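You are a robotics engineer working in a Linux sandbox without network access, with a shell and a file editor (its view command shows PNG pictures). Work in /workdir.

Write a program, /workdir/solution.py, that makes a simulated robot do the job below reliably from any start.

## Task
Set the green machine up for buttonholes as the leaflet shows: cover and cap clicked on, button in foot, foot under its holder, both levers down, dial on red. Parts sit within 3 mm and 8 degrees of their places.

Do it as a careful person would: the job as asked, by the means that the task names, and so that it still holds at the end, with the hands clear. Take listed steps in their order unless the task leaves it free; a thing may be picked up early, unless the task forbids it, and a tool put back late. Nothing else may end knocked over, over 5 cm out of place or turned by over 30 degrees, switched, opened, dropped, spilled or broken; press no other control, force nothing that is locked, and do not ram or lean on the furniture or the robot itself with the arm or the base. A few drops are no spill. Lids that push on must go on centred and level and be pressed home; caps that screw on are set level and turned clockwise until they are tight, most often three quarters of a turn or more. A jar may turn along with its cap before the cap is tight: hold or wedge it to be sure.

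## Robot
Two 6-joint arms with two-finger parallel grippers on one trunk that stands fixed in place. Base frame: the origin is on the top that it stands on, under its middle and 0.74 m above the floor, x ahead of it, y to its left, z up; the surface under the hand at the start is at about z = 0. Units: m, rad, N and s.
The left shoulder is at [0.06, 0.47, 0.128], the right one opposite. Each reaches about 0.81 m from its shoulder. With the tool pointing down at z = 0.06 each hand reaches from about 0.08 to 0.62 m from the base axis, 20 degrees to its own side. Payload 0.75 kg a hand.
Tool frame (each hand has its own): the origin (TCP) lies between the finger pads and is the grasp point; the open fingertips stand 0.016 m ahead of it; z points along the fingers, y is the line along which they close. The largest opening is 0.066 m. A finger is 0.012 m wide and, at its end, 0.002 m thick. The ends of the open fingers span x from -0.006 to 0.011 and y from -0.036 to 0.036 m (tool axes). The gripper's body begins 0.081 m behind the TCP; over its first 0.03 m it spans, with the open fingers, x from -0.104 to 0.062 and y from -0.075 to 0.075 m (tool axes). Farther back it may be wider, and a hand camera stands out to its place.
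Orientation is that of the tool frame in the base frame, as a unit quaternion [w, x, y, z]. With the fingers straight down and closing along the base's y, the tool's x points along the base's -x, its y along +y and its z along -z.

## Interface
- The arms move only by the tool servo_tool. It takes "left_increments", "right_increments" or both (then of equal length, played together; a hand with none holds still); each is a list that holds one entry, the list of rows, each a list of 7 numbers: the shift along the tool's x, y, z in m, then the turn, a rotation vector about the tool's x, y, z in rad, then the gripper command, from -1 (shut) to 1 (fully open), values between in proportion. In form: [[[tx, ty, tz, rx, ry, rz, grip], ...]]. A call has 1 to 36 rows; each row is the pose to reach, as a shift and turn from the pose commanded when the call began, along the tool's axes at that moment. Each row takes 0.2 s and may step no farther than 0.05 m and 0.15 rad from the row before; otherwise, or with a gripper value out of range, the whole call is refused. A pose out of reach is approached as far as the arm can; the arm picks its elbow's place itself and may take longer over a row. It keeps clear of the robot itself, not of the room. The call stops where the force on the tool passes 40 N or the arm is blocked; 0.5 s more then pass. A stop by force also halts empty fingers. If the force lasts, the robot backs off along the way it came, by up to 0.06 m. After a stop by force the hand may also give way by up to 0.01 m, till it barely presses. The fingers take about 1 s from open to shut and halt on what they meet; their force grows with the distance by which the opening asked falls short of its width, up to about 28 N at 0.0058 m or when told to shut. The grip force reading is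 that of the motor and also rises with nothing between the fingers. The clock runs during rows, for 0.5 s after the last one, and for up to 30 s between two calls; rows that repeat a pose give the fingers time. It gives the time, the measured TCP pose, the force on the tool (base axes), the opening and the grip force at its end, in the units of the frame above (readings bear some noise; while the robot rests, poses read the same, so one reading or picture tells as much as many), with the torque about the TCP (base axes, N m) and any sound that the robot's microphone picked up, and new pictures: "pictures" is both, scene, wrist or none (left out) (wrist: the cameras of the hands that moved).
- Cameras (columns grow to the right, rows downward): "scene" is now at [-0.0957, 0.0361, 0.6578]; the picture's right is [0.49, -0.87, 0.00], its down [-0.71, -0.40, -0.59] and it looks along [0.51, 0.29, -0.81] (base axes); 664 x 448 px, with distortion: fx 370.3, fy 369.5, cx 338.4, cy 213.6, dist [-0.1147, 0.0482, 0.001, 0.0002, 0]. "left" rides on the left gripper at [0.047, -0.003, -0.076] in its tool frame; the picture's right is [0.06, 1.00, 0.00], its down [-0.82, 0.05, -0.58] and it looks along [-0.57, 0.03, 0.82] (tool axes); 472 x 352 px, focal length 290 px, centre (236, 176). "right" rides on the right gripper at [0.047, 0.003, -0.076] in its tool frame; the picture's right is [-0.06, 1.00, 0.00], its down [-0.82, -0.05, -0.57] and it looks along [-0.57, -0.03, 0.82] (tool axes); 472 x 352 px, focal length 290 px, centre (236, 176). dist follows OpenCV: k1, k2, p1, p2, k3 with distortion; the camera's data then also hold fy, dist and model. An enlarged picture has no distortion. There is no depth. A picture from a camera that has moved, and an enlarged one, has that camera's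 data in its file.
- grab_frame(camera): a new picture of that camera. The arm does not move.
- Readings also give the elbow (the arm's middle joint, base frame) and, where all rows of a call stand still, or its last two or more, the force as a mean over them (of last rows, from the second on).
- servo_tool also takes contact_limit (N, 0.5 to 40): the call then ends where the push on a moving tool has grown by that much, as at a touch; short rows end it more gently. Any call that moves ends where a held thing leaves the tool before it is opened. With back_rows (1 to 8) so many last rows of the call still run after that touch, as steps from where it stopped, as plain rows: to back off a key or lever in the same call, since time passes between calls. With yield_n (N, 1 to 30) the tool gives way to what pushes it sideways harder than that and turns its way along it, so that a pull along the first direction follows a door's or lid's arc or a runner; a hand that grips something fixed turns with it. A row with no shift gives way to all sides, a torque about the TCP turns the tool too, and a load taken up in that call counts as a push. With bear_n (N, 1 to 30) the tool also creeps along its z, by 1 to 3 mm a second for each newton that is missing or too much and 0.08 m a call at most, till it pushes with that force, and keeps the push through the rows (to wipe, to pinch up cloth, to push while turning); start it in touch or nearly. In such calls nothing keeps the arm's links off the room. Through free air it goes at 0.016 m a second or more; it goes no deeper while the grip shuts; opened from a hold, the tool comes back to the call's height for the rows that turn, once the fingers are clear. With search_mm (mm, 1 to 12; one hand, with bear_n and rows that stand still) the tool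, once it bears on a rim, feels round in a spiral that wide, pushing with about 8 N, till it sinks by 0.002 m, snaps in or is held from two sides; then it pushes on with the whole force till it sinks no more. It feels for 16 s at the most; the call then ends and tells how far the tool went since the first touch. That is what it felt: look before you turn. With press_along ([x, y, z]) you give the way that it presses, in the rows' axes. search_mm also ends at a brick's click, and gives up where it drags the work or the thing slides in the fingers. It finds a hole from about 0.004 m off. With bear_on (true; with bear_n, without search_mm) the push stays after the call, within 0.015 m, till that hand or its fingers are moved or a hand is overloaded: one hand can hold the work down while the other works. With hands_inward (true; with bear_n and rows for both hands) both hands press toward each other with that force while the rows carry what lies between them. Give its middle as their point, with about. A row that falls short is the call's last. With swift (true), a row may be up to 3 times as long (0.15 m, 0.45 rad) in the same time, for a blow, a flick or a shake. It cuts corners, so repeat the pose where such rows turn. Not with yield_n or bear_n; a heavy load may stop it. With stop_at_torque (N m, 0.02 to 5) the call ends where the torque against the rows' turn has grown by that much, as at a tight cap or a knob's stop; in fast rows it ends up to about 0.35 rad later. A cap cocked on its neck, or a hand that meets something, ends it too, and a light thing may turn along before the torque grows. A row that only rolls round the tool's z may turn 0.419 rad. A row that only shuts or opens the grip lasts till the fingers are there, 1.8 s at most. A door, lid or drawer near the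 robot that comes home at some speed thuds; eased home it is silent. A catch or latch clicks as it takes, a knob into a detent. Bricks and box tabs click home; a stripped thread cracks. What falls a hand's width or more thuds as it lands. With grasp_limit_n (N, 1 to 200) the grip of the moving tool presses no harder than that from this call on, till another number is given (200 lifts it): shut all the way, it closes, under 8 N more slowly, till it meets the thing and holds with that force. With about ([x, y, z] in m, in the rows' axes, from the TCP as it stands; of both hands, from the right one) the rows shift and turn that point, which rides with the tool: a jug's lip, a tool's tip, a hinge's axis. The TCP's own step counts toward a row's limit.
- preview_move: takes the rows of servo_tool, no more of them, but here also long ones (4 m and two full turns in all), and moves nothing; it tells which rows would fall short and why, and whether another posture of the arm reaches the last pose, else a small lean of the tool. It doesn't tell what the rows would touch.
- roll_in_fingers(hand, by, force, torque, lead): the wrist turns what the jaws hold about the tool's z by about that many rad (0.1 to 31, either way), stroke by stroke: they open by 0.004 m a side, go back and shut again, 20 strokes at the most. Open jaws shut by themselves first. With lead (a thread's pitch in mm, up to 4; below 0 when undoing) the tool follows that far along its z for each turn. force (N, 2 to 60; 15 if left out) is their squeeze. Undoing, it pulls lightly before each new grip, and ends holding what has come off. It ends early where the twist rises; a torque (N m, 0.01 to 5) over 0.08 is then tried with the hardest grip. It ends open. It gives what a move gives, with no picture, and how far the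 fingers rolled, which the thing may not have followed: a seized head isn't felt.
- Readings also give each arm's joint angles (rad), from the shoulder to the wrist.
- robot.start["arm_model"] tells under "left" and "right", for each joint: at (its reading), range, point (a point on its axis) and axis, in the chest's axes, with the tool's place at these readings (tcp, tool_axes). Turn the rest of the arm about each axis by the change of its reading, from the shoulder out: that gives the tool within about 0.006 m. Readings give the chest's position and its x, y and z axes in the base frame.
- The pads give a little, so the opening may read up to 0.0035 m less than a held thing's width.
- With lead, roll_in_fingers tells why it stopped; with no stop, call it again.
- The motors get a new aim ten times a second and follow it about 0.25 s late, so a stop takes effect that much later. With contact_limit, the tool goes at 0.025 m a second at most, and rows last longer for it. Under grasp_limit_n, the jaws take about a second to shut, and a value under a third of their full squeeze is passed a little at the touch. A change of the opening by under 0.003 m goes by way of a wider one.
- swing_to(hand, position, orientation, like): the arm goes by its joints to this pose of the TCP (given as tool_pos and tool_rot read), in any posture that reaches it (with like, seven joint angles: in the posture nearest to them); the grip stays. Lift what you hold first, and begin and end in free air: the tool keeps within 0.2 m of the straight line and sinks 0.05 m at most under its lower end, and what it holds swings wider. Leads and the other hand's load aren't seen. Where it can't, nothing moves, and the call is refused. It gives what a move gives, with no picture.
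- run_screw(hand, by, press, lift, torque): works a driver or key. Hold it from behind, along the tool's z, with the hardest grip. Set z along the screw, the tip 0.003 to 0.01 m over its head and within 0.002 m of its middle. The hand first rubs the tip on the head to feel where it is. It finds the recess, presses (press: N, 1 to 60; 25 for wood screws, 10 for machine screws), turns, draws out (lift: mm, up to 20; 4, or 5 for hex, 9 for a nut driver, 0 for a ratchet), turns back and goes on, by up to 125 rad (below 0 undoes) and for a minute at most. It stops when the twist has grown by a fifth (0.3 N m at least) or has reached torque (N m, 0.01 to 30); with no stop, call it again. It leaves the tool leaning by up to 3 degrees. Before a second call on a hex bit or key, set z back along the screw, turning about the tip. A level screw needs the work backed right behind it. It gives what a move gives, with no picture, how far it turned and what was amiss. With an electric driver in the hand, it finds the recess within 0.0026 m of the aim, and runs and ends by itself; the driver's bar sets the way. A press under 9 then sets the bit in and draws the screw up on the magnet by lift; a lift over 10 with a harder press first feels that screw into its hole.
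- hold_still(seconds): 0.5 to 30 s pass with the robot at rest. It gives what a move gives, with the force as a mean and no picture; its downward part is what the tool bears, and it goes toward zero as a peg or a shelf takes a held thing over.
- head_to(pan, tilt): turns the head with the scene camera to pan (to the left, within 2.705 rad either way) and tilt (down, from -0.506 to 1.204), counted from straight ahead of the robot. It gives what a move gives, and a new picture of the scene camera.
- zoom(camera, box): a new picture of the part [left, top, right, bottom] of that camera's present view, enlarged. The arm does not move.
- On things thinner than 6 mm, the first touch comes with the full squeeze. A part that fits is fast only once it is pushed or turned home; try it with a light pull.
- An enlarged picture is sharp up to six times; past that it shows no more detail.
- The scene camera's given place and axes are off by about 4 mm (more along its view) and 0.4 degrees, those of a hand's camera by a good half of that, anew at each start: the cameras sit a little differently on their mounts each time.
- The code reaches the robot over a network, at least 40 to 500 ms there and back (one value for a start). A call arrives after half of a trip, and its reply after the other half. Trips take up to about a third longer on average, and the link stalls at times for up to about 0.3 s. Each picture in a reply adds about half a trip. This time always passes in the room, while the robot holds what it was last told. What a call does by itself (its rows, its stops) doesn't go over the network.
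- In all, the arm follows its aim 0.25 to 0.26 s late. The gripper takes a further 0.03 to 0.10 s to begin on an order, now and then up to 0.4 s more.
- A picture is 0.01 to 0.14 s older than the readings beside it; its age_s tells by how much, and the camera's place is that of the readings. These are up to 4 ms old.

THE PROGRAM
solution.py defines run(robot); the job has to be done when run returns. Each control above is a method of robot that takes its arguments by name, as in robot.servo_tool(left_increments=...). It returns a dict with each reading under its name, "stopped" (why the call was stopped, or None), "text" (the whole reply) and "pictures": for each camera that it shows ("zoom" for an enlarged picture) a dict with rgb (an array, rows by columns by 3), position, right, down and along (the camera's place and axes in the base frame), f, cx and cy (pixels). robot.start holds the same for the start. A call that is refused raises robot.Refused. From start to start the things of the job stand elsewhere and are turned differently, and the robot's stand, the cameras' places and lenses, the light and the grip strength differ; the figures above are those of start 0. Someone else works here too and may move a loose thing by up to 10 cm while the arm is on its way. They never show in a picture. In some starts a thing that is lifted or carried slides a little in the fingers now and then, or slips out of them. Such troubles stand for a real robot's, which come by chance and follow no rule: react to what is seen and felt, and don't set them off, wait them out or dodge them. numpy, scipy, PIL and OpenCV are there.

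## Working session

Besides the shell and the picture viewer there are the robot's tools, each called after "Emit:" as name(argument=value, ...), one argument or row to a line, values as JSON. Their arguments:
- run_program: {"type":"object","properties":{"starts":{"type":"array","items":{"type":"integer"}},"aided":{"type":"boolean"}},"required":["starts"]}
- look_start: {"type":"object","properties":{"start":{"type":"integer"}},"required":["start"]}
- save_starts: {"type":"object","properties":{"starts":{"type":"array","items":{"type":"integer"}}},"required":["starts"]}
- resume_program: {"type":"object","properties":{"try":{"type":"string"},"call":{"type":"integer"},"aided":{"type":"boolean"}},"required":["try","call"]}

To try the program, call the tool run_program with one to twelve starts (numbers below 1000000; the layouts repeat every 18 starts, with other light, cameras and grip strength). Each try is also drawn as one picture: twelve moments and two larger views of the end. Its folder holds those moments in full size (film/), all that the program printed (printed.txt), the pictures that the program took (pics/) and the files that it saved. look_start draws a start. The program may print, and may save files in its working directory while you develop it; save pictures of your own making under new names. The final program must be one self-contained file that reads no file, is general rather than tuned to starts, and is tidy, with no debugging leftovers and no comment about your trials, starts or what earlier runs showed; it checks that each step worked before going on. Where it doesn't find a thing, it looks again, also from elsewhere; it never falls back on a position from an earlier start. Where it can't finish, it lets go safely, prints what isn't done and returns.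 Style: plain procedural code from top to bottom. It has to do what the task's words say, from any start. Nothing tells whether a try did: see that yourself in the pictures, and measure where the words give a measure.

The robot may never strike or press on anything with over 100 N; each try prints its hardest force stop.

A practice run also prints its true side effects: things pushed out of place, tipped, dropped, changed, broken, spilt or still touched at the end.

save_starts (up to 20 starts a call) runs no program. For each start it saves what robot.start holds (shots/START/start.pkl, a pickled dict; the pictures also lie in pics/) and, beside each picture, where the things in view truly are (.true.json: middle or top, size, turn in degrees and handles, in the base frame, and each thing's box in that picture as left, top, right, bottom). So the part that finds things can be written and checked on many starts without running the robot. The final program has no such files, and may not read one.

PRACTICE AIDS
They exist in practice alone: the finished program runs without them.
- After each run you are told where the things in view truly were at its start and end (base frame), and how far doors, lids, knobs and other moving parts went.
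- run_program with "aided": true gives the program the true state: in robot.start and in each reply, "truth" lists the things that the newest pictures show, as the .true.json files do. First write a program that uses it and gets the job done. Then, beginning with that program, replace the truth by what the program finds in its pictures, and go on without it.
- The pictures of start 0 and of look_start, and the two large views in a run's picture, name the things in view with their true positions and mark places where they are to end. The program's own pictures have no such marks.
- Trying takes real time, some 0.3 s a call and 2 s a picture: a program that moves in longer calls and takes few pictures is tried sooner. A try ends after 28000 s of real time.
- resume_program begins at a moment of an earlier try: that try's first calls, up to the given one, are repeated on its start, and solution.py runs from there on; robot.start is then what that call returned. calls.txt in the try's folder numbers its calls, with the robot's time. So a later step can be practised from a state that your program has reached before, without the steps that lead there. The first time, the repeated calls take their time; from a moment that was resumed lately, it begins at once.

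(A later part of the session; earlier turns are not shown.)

Emit:
run_program(
  starts=[0,1,3,5],
  aided=true,
)

```text
start 0: the program ran to its end; ended at 380 s after 188 calls; force stops 0; side effects: none; picture: runs/019_start0/film.png
truly, at the start (base frame, m): black bobbin basket middle [0.07, 0.141, 0.007], turned -141.0 degrees; plastic bobbin middle [0.296, 0.265, 0.006], turned 155.0 degrees; yellow buttonhole cam middle [0.256, 0.112, 0.008], turned -82.0 degrees; long spool spindle middle [0.238, 0.234, 0.045], turned 180.0 degrees; red felt washer middle [0.363, 0.36, 0.016], turned -81.0 degrees; silk reel middle [0.35, 0.494, 0.027], turned 57.0 degrees; grey sliding foot middle [0.218, 0.332, 0.005], turned 21.0 degrees; coat button middle [0.373, 0.299, 0.017], turned -81.0 degrees; smoked well cover middle [0.366, 0.203, 0.006], turned 17.0 degrees; reel cap middle [0.171, 0.206, 0.008], turned 29.0 degrees; green pattern dial middle [0.285, -0.162, 0.156], turned to -60.0 degrees (shut -60.0, open 60.0); small parts rest middle [0.363, 0.36, 0.01], turned -81.0 degrees; red trip lever middle [0.383, 0.057, 0.132], slid to 0.0 (shut 0.0, open 0.036); spare machine foot holder middle [0.353, 0.032, 0.114], slid to 0.0 (shut 0.0, open 0.009); buttonhole leaflet middle [0.577, 0.299, 0.133], turned -91.0 degrees; cream lifter lever middle [0.326, -0.038, 0.153], turned to 0.0 degrees (shut 0.0, open 55.0)
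truly, at the end (base frame, m): plastic bobbin middle [0.304, 0.031, 0.062], turned 13.0 degrees; yellow buttonhole cam middle [0.349, -0.064, 0.245], turned -90.0 degrees; long spool spindle middle [0.196, -0.036, 0.045], turned 180.0 degrees; red felt washer middle [0.363, 0.36, 0.016], turned -81.0 degrees; silk reel middle [0.35, 0.494, 0.027], turned 57.0 degrees; grey sliding foot middle [0.218, 0.332, 0.005], turned 21.0 degrees; coat button middle [0.373, 0.299, 0.017], turned -81.0 degrees; smoked well cover middle [0.304, 0.031, 0.075], turned -90.0 degrees; reel cap middle [0.171, 0.206, 0.008], turned 29.0 degrees; cream lifter lever middle [0.326, -0.038, 0.153], turned to 0.0 degrees (shut 0.0, open 55.0); spare machine foot holder middle [0.353, 0.032, 0.114], slid to 0.0 (shut 0.0, open 0.009); green pattern dial middle [0.285, -0.162, 0.156], turned to -60.0 degrees (shut -60.0, open 60.0); red trip lever middle [0.383, 0.057, 0.132], slid to 0.0 (shut 0.0, open 0.036); small parts rest middle [0.363, 0.36, 0.01], turned -81.0 degrees
truly, parts that move: green pattern dial turns from -60 (shut) to 60 (open) degrees: -60 at the start, -60 to -60 on the way, -60 at the end; red trip lever slides from 0 (shut) to 36 (open) mm: 0 at the start, 0 to 0 on the way, 0 at the end; spare machine foot holder slides from 0 (shut) to 9 (open) mm: 0 at the start, 0 to 0 on the way, 0 at the end; cream lifter lever turns from 0 (shut) to 55 (open) degrees: 0 at the start, 0 to 0 on the way, 0 at the end
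spindle: no free way for the left arm
spindle: no free way for the left arm
spindle: no free way for the left arm
spindle: no free way for the left arm
spindle: no free way for the left arm
Stopped: the step with the spindle kept failing. Not done: spindle, felt, reel, cap, foot, lifter, button, trip, dial.
no free way for the left arm

start 1: the program ran to its end; ended at 1076 s after 458 calls; force stops 0; side effects: none; picture: runs/019_start1/film.png
truly, at the start (base frame, m): black bobbin basket middle [0.193, 0.361, 0.007], turned 178.0 degrees; plastic bobbin middle [0.31, 0.367, 0.006], turned -82.0 degrees; yellow buttonhole cam middle [0.302, 0.254, 0.008], turned 43.0 degrees; long spool spindle middle [0.18, 0.309, 0.045], turned -79.0 degrees; red felt washer middle [0.41, 0.329, 0.016], turned -81.0 degrees; silk reel middle [0.373, 0.181, 0.027], turned 33.0 degrees; grey sliding foot middle [0.155, 0.071, 0.005], turned 171.0 degrees; coat button middle [0.419, 0.268, 0.017], turned -81.0 degrees; smoked well cover middle [0.258, 0.126, 0.006], turned -71.0 degrees; reel cap middle [0.122, 0.206, 0.008], turned -179.0 degrees; green pattern dial middle [0.285, -0.162, 0.156], turned to -60.0 degrees (shut -60.0, open 60.0); red trip lever middle [0.383, 0.057, 0.132], slid to 0.0 (shut 0.0, open 0.036); spare machine foot holder middle [0.353, 0.032, 0.114], slid to 0.0 (shut 0.0, open 0.009); small parts rest middle [0.41, 0.329, 0.01], turned -81.0 degrees; buttonhole leaflet middle [0.559, 0.307, 0.133], turned -91.0 degrees; cream lifter lever middle [0.326, -0.038, 0.153], turned to 0.0 degrees (shut 0.0, open 55.0)
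truly, at the end (base frame, m): yellow buttonhole cam middle [0.349, -0.064, 0.245], turned -89.0 degrees; long spool spindle middle [0.351, -0.159, 0.269], turned 59.0 degrees; red felt washer middle [0.352, -0.159, 0.248], turned 106.0 degrees; silk reel middle [0.351, -0.158, 0.277], turned -138.0 degrees; grey sliding foot middle [0.376, 0.036, 0.077], turned -86.0 degrees; coat button middle [0.428, 0.036, 0.08], turned 135.0 degrees; smoked well cover middle [0.304, 0.031, 0.075], turned -90.0 degrees; reel cap middle [0.351, -0.159, 0.312], turned 138.0 degrees; green pattern dial middle [0.285, -0.162, 0.156], turned to 60.0 degrees (shut -60.0, open 60.0); small parts rest middle [0.407, 0.329, 0.01], turned -82.0 degrees; buttonhole leaflet middle [0.559, 0.307, 0.133], turned -91.0 degrees
truly, parts that move: green pattern dial turns from -60 (shut) to 60 (open) degrees: -60 at the start, -60 to 60 on the way, 60 at the end; red trip lever slides from 0 (shut) to 36 (open) mm: 0 at the start, 0 to 36 on the way, 36 at the end; spare machine foot holder slides from 0 (shut) to 9 (open) mm: 0 at the start, 0 to 9 on the way, 9 at the end; cream lifter lever turns from 0 (shut) to 55 (open) degrees: 0 at the start, 0 to 55 on the way, 55 at the end
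spindle: the right arm was stopped on its way
foot: the foot slipped out of the fingers

start 3: the program ran to its end; ended at 1131 s after 512 calls; force stops 0; side effects: none; picture: runs/019_start3/film.png
truly, at the start (base frame, m): black bobbin basket middle [0.241, 0.406, 0.007], turned -58.0 degrees; plastic bobbin middle [0.148, 0.307, 0.006], turned 166.0 degrees; yellow buttonhole cam middle [0.257, 0.253, 0.008], turned -4.0 degrees; long spool spindle middle [0.156, 0.217, 0.047], turned 9.0 degrees; red felt washer middle [0.375, 0.34, 0.016], turned -87.0 degrees; silk reel middle [0.238, 0.325, 0.027], turned 42.0 degrees; grey sliding foot middle [0.213, 0.093, 0.005], turned 109.0 degrees; coat button middle [0.378, 0.278, 0.017], turned -87.0 degrees; smoked well cover middle [0.142, 0.197, 0.006], turned -123.0 degrees; reel cap middle [0.24, 0.166, 0.008], turned 98.0 degrees; green pattern dial middle [0.285, -0.162, 0.156], turned to -60.0 degrees (shut -60.0, open 60.0); red trip lever middle [0.383, 0.057, 0.132], slid to 0.0 (shut 0.0, open 0.036); small parts rest middle [0.375, 0.34, 0.01], turned -87.0 degrees; buttonhole leaflet middle [0.533, 0.247, 0.133], turned -86.0 degrees; spare machine foot holder middle [0.353, 0.032, 0.114], slid to 0.0 (shut 0.0, open 0.009); cream lifter lever middle [0.326, -0.038, 0.153], turned to 0.0 degrees (shut 0.0, open 55.0)
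truly, at the end (base frame, m): yellow buttonhole cam middle [0.349, -0.064, 0.245], turned -90.0 degrees; long spool spindle middle [0.351, -0.158, 0.269], turned 114.0 degrees; red felt washer middle [0.351, -0.158, 0.248], turned 64.0 degrees; silk reel middle [0.351, -0.158, 0.277], turned -108.0 degrees; grey sliding foot middle [0.377, 0.034, 0.077], turned -90.0 degrees; coat button middle [0.427, 0.032, 0.078], turned 129.0 degrees; smoked well cover middle [0.304, 0.031, 0.075], turned -90.0 degrees; reel cap middle [0.351, -0.158, 0.312], turned 98.0 degrees; green pattern dial middle [0.285, -0.162, 0.156], turned to 60.0 degrees (shut -60.0, open 60.0); small parts rest middle [0.375, 0.338, 0.01], turned -80.0 degrees; buttonhole leaflet middle [0.533, 0.247, 0.133], turned -86.0 degrees
truly, parts that move: green pattern dial turns from -60 (shut) to 60 (open) degrees: -60 at the start, -60 to 60 on the way, 60 at the end; red trip lever slides from 0 (shut) to 36 (open) mm: 0 at the start, 0 to 36 on the way, 36 at the end; spare machine foot holder slides from 0 (shut) to 9 (open) mm: 0 at the start, 0 to 9 on the way, 9 at the end; cream lifter lever turns from 0 (shut) to 55 (open) degrees: 0 at the start, 0 to 55 on the way, 55 at the end
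MOVED cam during basket t=132.2 from [257. 253.   8.] -4.0 to [307. 299.   8.] -1.0 tilt 0
cam: the cam is not where it was
spindle: the right arm was stopped on its way
MOVED button during felt t=595.5 from [379. 277.  17.] -87.0 to [385. 276.  17.] -83.0 tilt 0

start 5: the program ran to its end; ended at 615 s after 280 calls; force stops 0; side effects: none; picture: runs/019_start5/film.png
truly, at the start (base frame, m): black bobbin basket middle [0.221, 0.449, 0.007], turned 30.0 degrees; plastic bobbin middle [0.396, 0.292, 0.006], turned -3.0 degrees; yellow buttonhole cam middle [0.451, 0.206, 0.008], turned 123.0 degrees; long spool spindle middle [0.156, 0.309, 0.045], turned -55.0 degrees; red felt washer middle [0.396, 0.41, 0.016], turned -99.0 degrees; silk reel middle [0.244, 0.326, 0.027], turned 147.0 degrees; grey sliding foot middle [0.319, 0.23, 0.005], turned 4.0 degrees; coat button middle [0.386, 0.349, 0.017], turned -99.0 degrees; smoked well cover middle [0.092, 0.079, 0.006], turned -34.0 degrees; reel cap middle [0.098, 0.312, 0.008], turned -91.0 degrees; red trip lever middle [0.433, 0.107, 0.132], slid to 0.0 (shut 0.0, open 0.036); green pattern dial middle [0.335, -0.112, 0.156], turned to -60.0 degrees (shut -60.0, open 60.0); spare machine foot holder middle [0.403, 0.082, 0.114], slid to 0.0 (shut 0.0, open 0.009); small parts rest middle [0.396, 0.41, 0.01], turned -99.0 degrees; cream lifter lever middle [0.376, 0.012, 0.153], turned to 0.0 degrees (shut 0.0, open 55.0)
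truly, at the end (base frame, m): yellow buttonhole cam middle [0.399, -0.014, 0.245], turned -89.0 degrees; long spool spindle middle [0.186, -0.022, 0.045], turned -55.0 degrees; red felt washer middle [0.396, 0.41, 0.016], turned -99.0 degrees; silk reel middle [0.244, 0.326, 0.027], turned 147.0 degrees; grey sliding foot middle [0.319, 0.23, 0.005], turned 4.0 degrees; coat button middle [0.386, 0.349, 0.017], turned -99.0 degrees; smoked well cover middle [0.354, 0.081, 0.075], turned -90.0 degrees; reel cap middle [0.098, 0.312, 0.008], turned -91.0 degrees; small parts rest middle [0.396, 0.41, 0.01], turned -99.0 degrees; green pattern dial middle [0.335, -0.112, 0.156], turned to -60.0 degrees (shut -60.0, open 60.0); buttonhole leaflet middle [0.609, 0.354, 0.133], turned -89.0 degrees
truly, parts that move: red trip lever slides from 0 (shut) to 36 (open) mm: 0 at the start, 0 to 0 on the way, 0 at the end; green pattern dial turns from -60 (shut) to 60 (open) degrees: -60 at the start, -60 to -60 on the way, -60 at the end; spare machine foot holder slides from 0 (shut) to 9 (open) mm: 0 at the start, 0 to 0 on the way, 0 at the end; cream lifter lever turns from 0 (shut) to 55 (open) degrees: 0 at the start, 0 to 0 on the way, 0 at the end
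spindle: the right arm was stopped on its way
spindle: the right arm was stopped on its way
spindle: the spindle is not where it was
spindle: the spindle is not where it was
spindle: the spindle is not where it was
Stopped: the step with the spindle kept failing. Not done: spindle, felt, reel, cap, foot, lifter, button, trip, dial.
```

```bash
cd /workdir; cut -c1-200 runs/019_start1/detail.txt | sed -n '/== spindle/,$p' | grep -v "sight machine 0\.[6-9]" | sed 's/  */ /g'
```

```text
== spindle t None
 ! None taken
 #35 sight spindle 0.76 tool [ 1.4 -1.5 1.5] 0.4 at [174.8 312.9 0. ] 0 truth [173.5 312.3] z0 yaw11 tilt0
 ! None taken
 #36 sight spindle 0.79 tool [-0. 0.2 -0.3] 0.0 at [174.6 312.6 0. ] 0 truth [173.5 312.3] z0 yaw11 tilt0
 ! None taken
 #37 feel 0.80 gap 24.6 d [0.7 0.1 0.3] [-0.5 0.4 -0. ] at [172.8 313.2 28.8] yaw0 tilt0.6 truth [171.5 313.3] z29 yaw11 tilt1
 took spindle ('left', False) lean -12
 ! None taken
 #38 feel 0.83 gap 24.6 d [-1. 0.1 -0.3] [-0.1 -0.7 -0. ] at [189.2 -28.3 35.8] yaw30 tilt0.3 truth [188.5 -28.7] z36 yaw41 tilt0
 over [188.3 -30.7 5. ] tilt 0.2 lag [ 3. -13. -11. 4. 6. -2.]
 down [188.8 -28.4 -0.6] tilt 0.8 lag [ 1. -18. -5. 14. 2. -8.]
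 release [188.8 -28.4 -0.6] tilt 0.8 lag [ 1. -18. -5. 14. 2. -8.]
 ! None taken
 #39 sight spindle 0.81 tool [-0.3 0.2 0.5] 0.1 at [188.9 -29.3 0. ] 30 truth [187.5 -29.7] z0 yaw41 tilt0
 ! 412.7 right hand out of reach, approached as far as the arm can: row 14 (row 14: the arm can't take that pose from this posture; short by 0.013 m and 0.07 rad)
PRINT spindle: the right arm was stopped on its way
 find [('reel', [365.0, 182.0, 0.0]), ('button', [412.0, 269.0, 14.0]), ('felt', [401.0, 329.0, 14.0]), ('foot', [149.0, 75.0, 0.0]), ('spindle', [191.0, -29.0, 0.0]), ('cap', [119.0, 207.0, 0.0])]
 ! None taken
 #40 sight spindle 0.90 tool [-0.8 0.5 2.2] 1.0 at [192.4 -32.5 0. ] 0 truth [187.5 -29.7] z0 yaw41 tilt0
 ! None taken
 #41 sight spindle 0.73 tool [0.1 0.3 0.7] 0.1 at [192.5 -33. 0. ] 0 truth [187.5 -29.7] z0 yaw41 tilt0
 ! None taken
 #42 feel 0.61 gap 24.3 d [-0.1 0.1 0.1] [0.3 0.1 0. ] at [194.3 -32.4 30.2] yaw0 tilt0.4 truth [189.5 -29.7] z30 yaw42 tilt0
 took spindle ('right', True) lean -25
 ! None taken
 #43 feel 0.76 gap 24.3 d [-0.2 -0.2 -0. ] [ 0.5 -0.6 0.1] at [ 309.1 -173.6 257. ] yaw105 tilt0.9 truth [ 302.5 -173.7] z260 yaw147 tilt1
 ! None taken
 #44 feel 0.79 gap 24.3 d [ 0. -0. -0.1] [ 0. 0. -0.] at [ 344.6 -155.5 239.6] yaw105 tilt0.2 truth [ 339.5 -155.7] z241 yaw146 tilt2
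 over [-0.5 -1.4 15.7] tilt 0.5 lag [ 1. -3. 1. -3. 5. 3.]
 down [1.2 0.1 9.6] tilt 0.8 lag [ 0. -17. 7. -4. -6. -1.]
 stirred [ 0.2 -0.1 4.9] tilt 0.7 lag [-6. -9. 15. 4. -6. -5.]
 release [0.4 0. 2.9] tilt 1.0 lag [-2. 7. -7. 1. 1. -6.]
 ! None taken
 #45 seat spindle met 0.76 [ 0.3 -2.1 -0.2] [0.1 0. 0. ] seat [ 343.8 -154.7 224. ] truth [ 344.5 -154.7] z224 yaw149 tilt0
== felt t None
 ! None taken
 #46 sight felt 0.88 tool [-1.4 -1.5 -0.2] 0.2 at [403.1 331.1 14. ] 0 truth [403.5 332.3] z14 yaw9 tilt0
 ! None taken
 #47 sight felt 0.83 tool [ 0.1 0. -0. ] 0.0 at [403. 331.1 14. ] 0 truth [403.5 332.3] z14 yaw9 tilt0
 ! None taken
 #48 feel 0.74 gap 27.0 d [ 0.5 0.1 -0.1] [-0. -0.2 -0. ] at [402.2 332.8 41.7] yaw-0 tilt0.3 truth [402.5 333.3] z42 yaw9 tilt2
 took felt ('left', False) lean -12
 ! None taken
 #49 feel 0.70 gap 27.0 d [-0.4 0.1 0.4] [-0. 0.1 -0. ] at [191.8 -28. 28. ] yaw-180 tilt0.5 truth [192.5 -27.7] z29 yaw-170 tilt2
 over [191.2 -30.2 3.9] tilt 0.2 lag [ 3. -12. -13. 14. 9. -5.]
 down [190.2 -28.7 0.3] tilt 0.4 lag [ 2. -19. -6. 14. 3. -8.]
 release [190.2 -28.7 0.3] tilt 0.4 lag [ 2. -19. -6. 14. 3. -8.]
 ! None taken
 #50 sight felt 0.77 tool [ 0.2 -0.4 2.8] 0.4 at [190.4 -30.2 0. ] -180 truth [190.5 -29.7] z0 yaw-170 tilt0
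 ! None taken
 #51 sight felt 0.77 tool [0.5 0.5 1.4] 0.2 at [190.4 -30.6 0. ] -180 truth [190.5 -29.7] z0 yaw-170 tilt0
 ! None taken
 #52 sight felt 0.77 tool [ 0.1 -0. -0.3] 0.0 at [189.9 -30.8 0. ] -180 truth [190.5 -29.7] z0 yaw-170 tilt0
 ! None taken
 #53 feel 0.71 gap 26.4 d [ 0.1 -0.1 -0.8] [ 0. -0.1 0. ] at [211. -28.4 32. ] yaw177 tilt1.7 truth [212.5 -27.7] z32 yaw-180 tilt3
 took felt ('right', True) lean -26
 ! None taken
 #54 feel 0.69 gap 26.4 d [-0. 0.1 -0.1] [-0. 0. -0.] at [ 324.7 -177. 324.2] yaw-168 tilt1.0 truth [ 322.5 -178.7] z325 yaw-165 tilt5
 ! None taken
 #55 feel 0.69 gap 26.4 d [ 0. -0. -0.1] [-0. -0. -0.] at [ 342.5 -156.3 317.4] yaw-165 tilt0.4 truth [ 343.5 -157.7] z320 yaw-162 tilt4
 over [-0.7 -0.9 73.2] tilt 0.4 lag [ 1. 9. 8. 1. -5. 1.]
 down [ 1.6 1.9 64.7] tilt 0.8 lag [ 1. -14. 8. 0. -4. 1.]
 release [-0.2 -0.4 -1.2] tilt 0.2 lag [ 1. 12. -3. 0. 2. -5.]
 ! None taken
 #56 seat felt met 0.75 [-0.1 -0.1 -1. ] [ 0.1 -0.1 -0. ] seat [ 343.8 -154.7 244.6] truth [ 344.5 -155.7] z246 yaw-161 tilt0
== reel t None
 ! None taken
 #57 sight reel 0.89 tool [-0.5 -0.3 0.8] 0.1 at [366. 182.7 0. ] 0 truth [366.5 184.3] z0 yaw123 tilt0
 ! None taken
 #58 sight reel 0.84 tool [-0.1 -0. 0.4] 0.1 at [366.3 182.5 0. ] 0 truth [366.5 184.3] z0 yaw123 tilt0
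 ! None taken
 #59 feel 0.92 gap 28.5 d [-1.1 0.1 -1.1] [-0. 0. -0.] at [367.1 180.4 33.1] yaw-1 tilt0.6 truth [367.5 182.3] z32 yaw123 tilt0
 took reel ('left', False) lean -12
 ! None taken
 #60 feel 0.91 gap 28.5 d [-0.2 0. -0. ] [-0.1 -0.2 -0. ] at [192.3 -29. 26.9] yaw60 tilt0.5 truth [193.5 -29.7] z26 yaw-176 tilt1
 over [191.6 -30. 5.2] tilt 0.3 lag [ 2. -11. -16. 16. 8. -9.]
 down [190.7 -29.2 1.3] tilt 0.1 lag [ 3. -21. -7. 10. -1. -7.]
 release [190.7 -29.2 1.3] tilt 0.1 lag [ 3. -21. -7. 10. -1. -7.]
 ! None taken
 #61 sight reel 0.85 tool [0.1 0. 0.4] 0.0 at [190.5 -29.5 0. ] 60 truth [191.5 -29.7] z0 yaw-176 tilt0
 ! None taken
 #62 sight reel 0.82 tool [0.3 0.3 1. ] 0.1 at [190.5 -30. 0. ] 60 truth [191.5 -29.7] z0 yaw-176 tilt0
 ! None taken
 #63 sight reel 0.80 tool [-0. -0.1 0.1] 0.0 at [190.6 -29.7 0. ] 60 truth [191.5 -29.7] z0 yaw-176 tilt0
 ! None taken
 #64 feel 0.79 gap 28.8 d [ 0.1 0.1 -0.4] [ 0.1 -0.1 0. ] at [191.4 -30.3 28.6] yaw61 tilt0.2 truth [192.5 -29.7] z28 yaw-176 tilt0
 took reel ('right', True) lean -25
 ! None taken
 #65 feel 0.88 gap 28.8 d [ 0.2 -0. -0.2] [0. 0. 0.] at [ 308.9 -174.1 336.5] yaw-165 tilt0.3 truth [ 308.5 -174.7] z338 yaw-41 tilt2
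 ! None taken
 #66 feel 0.89 gap 28.8 d [0.1 0. 0. ] [ 0. 0.1 -0. ] at [ 343.1 -156.8 317.2] yaw-165 tilt0.2 truth [ 343.5 -157.7] z320 yaw-41 tilt1
 over [ 0.8 -0.9 69.5] tilt 0.5 lag [-2. 9. 7. -1. 1. -1.]
 down [ 2.8 3. 62.2] tilt 0.3 lag [ -0. -20. 8. -0. -3. 0.]
 release [ 2.5 1.2 -2.3] tilt 0.4 lag [-4. -8. 1. 0. -3. -4.]
 ! None taken
 #67 seat reel met 0.77 [-0.3 -0.2 -1.8] [ 0.4 -0.5 0. ] seat [ 343.8 -154.7 248.6] truth [ 344.5 -155.7] z250 yaw-48 tilt0
== cap t None
 ! None taken
 #68 sight cap 0.78 tool [ 3.6 0.3 -0.7] 0.2 at [115.5 208.3 0. ] 0 truth [115.5 209.3] z0 yaw-89 tilt0
 ! None taken
 #69 sight cap 0.76 tool [ 0.1 -0. -0.2] 0.0 at [115.3 208.7 0. ] 0 truth [115.5 209.3] z0 yaw-89 tilt0
 ! None taken
 #70 feel 0.69 gap 15.0 d [-0.2 -0.1 -0.5] [ 0. -0.3 0. ] at [115.4 210. 30.9] yaw-0 tilt0.4 truth [115.5 209.3] z31 yaw-89 tilt0
 took cap ('right', True) lean -25
 ! None taken
 #71 feel 0.69 gap 15.0 d [ 0. 0. -0.1] [-0. 0.1 -0. ] at [ 309.8 -173.3 333.3] yaw-45 tilt0.2 truth [ 308.5 -173.7] z336 yaw-134 tilt0
 ! None taken
 #72 feel 0.62 gap 15.0 d [ 0. -0. -0.1] [ 0. -0.1 0. ] at [ 344.3 -155.5 316.7] yaw-45 tilt0.3 truth [ 345.5 -156.7] z317 yaw-134 tilt0
 over [-0.6 -0.7 14. ] tilt 0.2 lag [-2. 11. 7. 0. 1. -2.]
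 down [1.9 3.1 4. ] tilt 1.3 lag [-2. -9. 9. 2. -2. -2.]
 release [-0.7 -0.8 2.1] tilt 0.7 lag [-1. 8. -3. -2. 2. 1.]
 ! None taken
 #73 seat cap met 0.74 [0.7 0.7 0.4] [ 0.6 -0.1 0.2] seat [ 343.8 -154.7 302.6] truth [ 344.5 -155.7] z305 yaw-132 tilt0
 ! 792.3 heard: snap
== foot t 796.1
 ! None taken
 #74 sight foot 0.74 tool [ 1.1 0.8 -0.6] 0.3 at [148.2 74.9 0. ] -98 truth [148.5 74.3] z0 yaw-99 tilt0
 ! None taken
 #75 sight foot 0.67 tool [ 0.2 -0.1 -0.8] 0.2 at [147.8 76.5 0. ] -99 truth [148.5 74.3] z0 yaw-99 tilt0
 ! None taken
 #76 feel 0.74 gap 19.8 d [0.4 0.2 0.3] [-0.1 -0.4 -0. ] at [145.9 78.6 26.4] yaw-99 tilt1.2 truth [145.5 76.3] z25 yaw-99 tilt1
 took foot ('left', True) lean -42
 ! 830.5 stopped in row 8 (left hand): the held thing left the tool; the commanded pose is now the measured one
PRINT foot: the foot slipped out of the fingers
 find [('button', [410.0, 268.0, 14.0]), ('foot', [144.0, 76.0, 0.0])]
 ! None taken
 #77 sight foot 0.67 tool [ 0.3 -0. -0.1] 0.1 at [143.3 75.8 0. ] -100 truth [142.5 74.3] z0 yaw-100 tilt0
 ! None taken
 #78 sight foot 0.73 tool [ 0.1 -0.2 -0.4] 0.1 at [143. 77.2 0. ] -100 truth [142.5 74.3] z0 yaw-100 tilt0
 ! None taken
 #79 feel 0.72 gap 19.8 d [-0.4 0.1 -0.2] [-0. -0. -0.] at [141.2 77.9 28.8] yaw-100 tilt0.4 truth [140.5 76.3] z28 yaw-100 tilt0
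 took foot ('left', True) lean -42
 ! None taken
 #80 feel 0.75 gap 19.8 d [-0.5 -0. -0.4] [-0. -0.2 0. ] at [369.8 100.8 80. ] yaw0 tilt0.4 truth [371.5 104.3] z79 yaw0 tilt0
 ! None taken
 #81 feel 0.64 gap 19.8 d [-0.2 -0.1 0.7] [ 0.2 -0.5 -0.2] at [370.5 35.5 74.4] yaw-0 tilt0.7 truth [371.5 37.3] z74 yaw0 tilt0
 over [ 0.3 -0.3 3.2] tilt 0.4 lag [ 2. -6. 9. -9. -8. -3.]
 down [1.3 1.1 0.4] tilt 1.2 lag [ 2. -11. 8. -2. -0. 1.]
 release [1.3 1.1 0.4] tilt 1.2 lag [ 2. -11. 8. -2. -0. 1.]
 ! None taken
 #82 seat foot met 0.69 [ 1. 0.8 -0.3] [ 0.1 0.1 -0.2] seat [369.3 35.2 72.4] truth [371.5 37.3] z72 yaw0 tilt0
== lifter t None
 ! None taken
 #83 control lifter None truth 0.0
 ! 939.2 heard: click
 ! None taken
 #84 control lifter 0.997 truth 55.0
== button t None
 ! None taken
 #85 sight button 0.83 tool [-0.2 -0.4 -0.2] 0.1 at [410.8 270.3 14. ] -171 truth [410.5 270.3] z14 yaw9 tilt0
 ! None taken
 #86 sight button 0.87 tool [0. 0. 0.] 0.0 at [410.6 270.3 14. ] 9 truth [410.5 270.3] z14 yaw9 tilt0
 ! None taken
 #87 feel 0.78 gap 18.6 d [-0.6 0.1 -0.2] [-0. 0. 0.] at [411.1 270.9 45.1] yaw8 tilt0.5 truth [411.5 271.3] z46 yaw8 tilt1
 took button ('left', True) lean -35
 ! None taken
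 #88 feel 0.81 gap 18.6 d [-0.4 0. 0.4] [ 0. -0.1 -0. ] at [419.2 51. 101.8] yaw-146 tilt0.4 truth [419.5 52.3] z101 yaw-147 tilt0
 ! None taken
 #89 feel 0.76 gap 18.6 d [-0.2 -0. 0.4] [ 0. -0. -0.] at [418.2 34.1 82.7] yaw-147 tilt0.4 truth [418.5 33.3] z84 yaw-147 tilt1
 over [ 0.1 -0.2 5.9] tilt 0.2 lag [ 2. -8. 8. 8. 10. -4.]
 down [ 1.5 -1.4 4.6] tilt 0.4 lag [ 2. -11. 8. 6. 2. -2.]
 release [ 1.5 -1.4 4.6] tilt 0.4 lag [ 2. -11. 8. 6. 2. -2.]
 ! None taken
 #90 seat button met 0.67 [-2.7 -1.6 -0.2] [ 0.2 -0.2 -0.1] seat [418.8 35.1 75.3] truth [421.5 39.3] z74 yaw-135 tilt13
== trip t None
 ! None taken
 #91 sight machine 0.51 tool [-0.1 -0.1 -0.1] 0.1 
 #91 control trip 0.247 truth 0.0
 ! None taken
 #92 control trip 1.0 truth 0.036
== dial t None
 ! None taken
 #93 control dial 0.036 truth -60.0
 ! 1061.6 heard: click, click, click
 ! None taken
 #94 control dial 1.004 truth 60.0
```

```bash
cd /workdir && wc -l src/*.py dev/*.py && ls runs | tail -8
```

```text
    64 src/a_geom.py
   311 src/b_edges.py
    41 src/c_kin.py
    70 src/d_parts.py
    44 src/e_machine.py
   163 src/f_survey.py
   113 src/g_bulk.py
   330 src/h_move.py
   171 src/i_look.py
   139 src/j_plan.py
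   258 src/k_hands.py
    88 src/l_controls.py
    55 src/m_run.py
    14 dev/an1.py
    26 dev/an10.py
    36 dev/an11.py
    21 dev/an12.py
    11 dev/an2.py
     7 dev/an3.py
    14 dev/an4.py
    22 dev/an5.py
    28 dev/an6.py
    17 dev/an7.py
    12 dev/an8.py
    29 dev/an9.py
    46 dev/ba0.py
    47 dev/base.py
    34 dev/base2.py
    97 dev/base3.py
    38 dev/calib.py
    34 dev/cam2.py
    17 dev/col.py
    32 dev/dv.py
    29 dev/fake.py
    36 dev/fing.py
    14 dev/foot.py
    36 dev/foot2.py
     6 dev/io_.py
    11 dev/lf.py
    33 dev/mach.py
    33 dev/mach2.py
    46 dev/mach3.py
    51 dev/mach4.py
    16 dev/mont.py
    13 dev/near.py
     7 dev/o1.py
     4 dev/o2.py
    25 dev/o3.py
    48 dev/parts.py
    29 dev/pl.py
    23 dev/sv.py
     0 dev/t.py
    24 dev/t_prev.py
    38 dev/tiles.py
     8 dev/tr.py
    18 dev/tri.py
     6 dev/v1.py
    14 dev/v2.py
    21 dev/vw.py
     9 dev/vz.py
     9 dev/w2.py
    31 dev/why.py
    19 dev/why2.py
  3086 total
016_start2
017_start1
018_start2
018_start3
019_start0
019_start1
019_start3
019_start5
```

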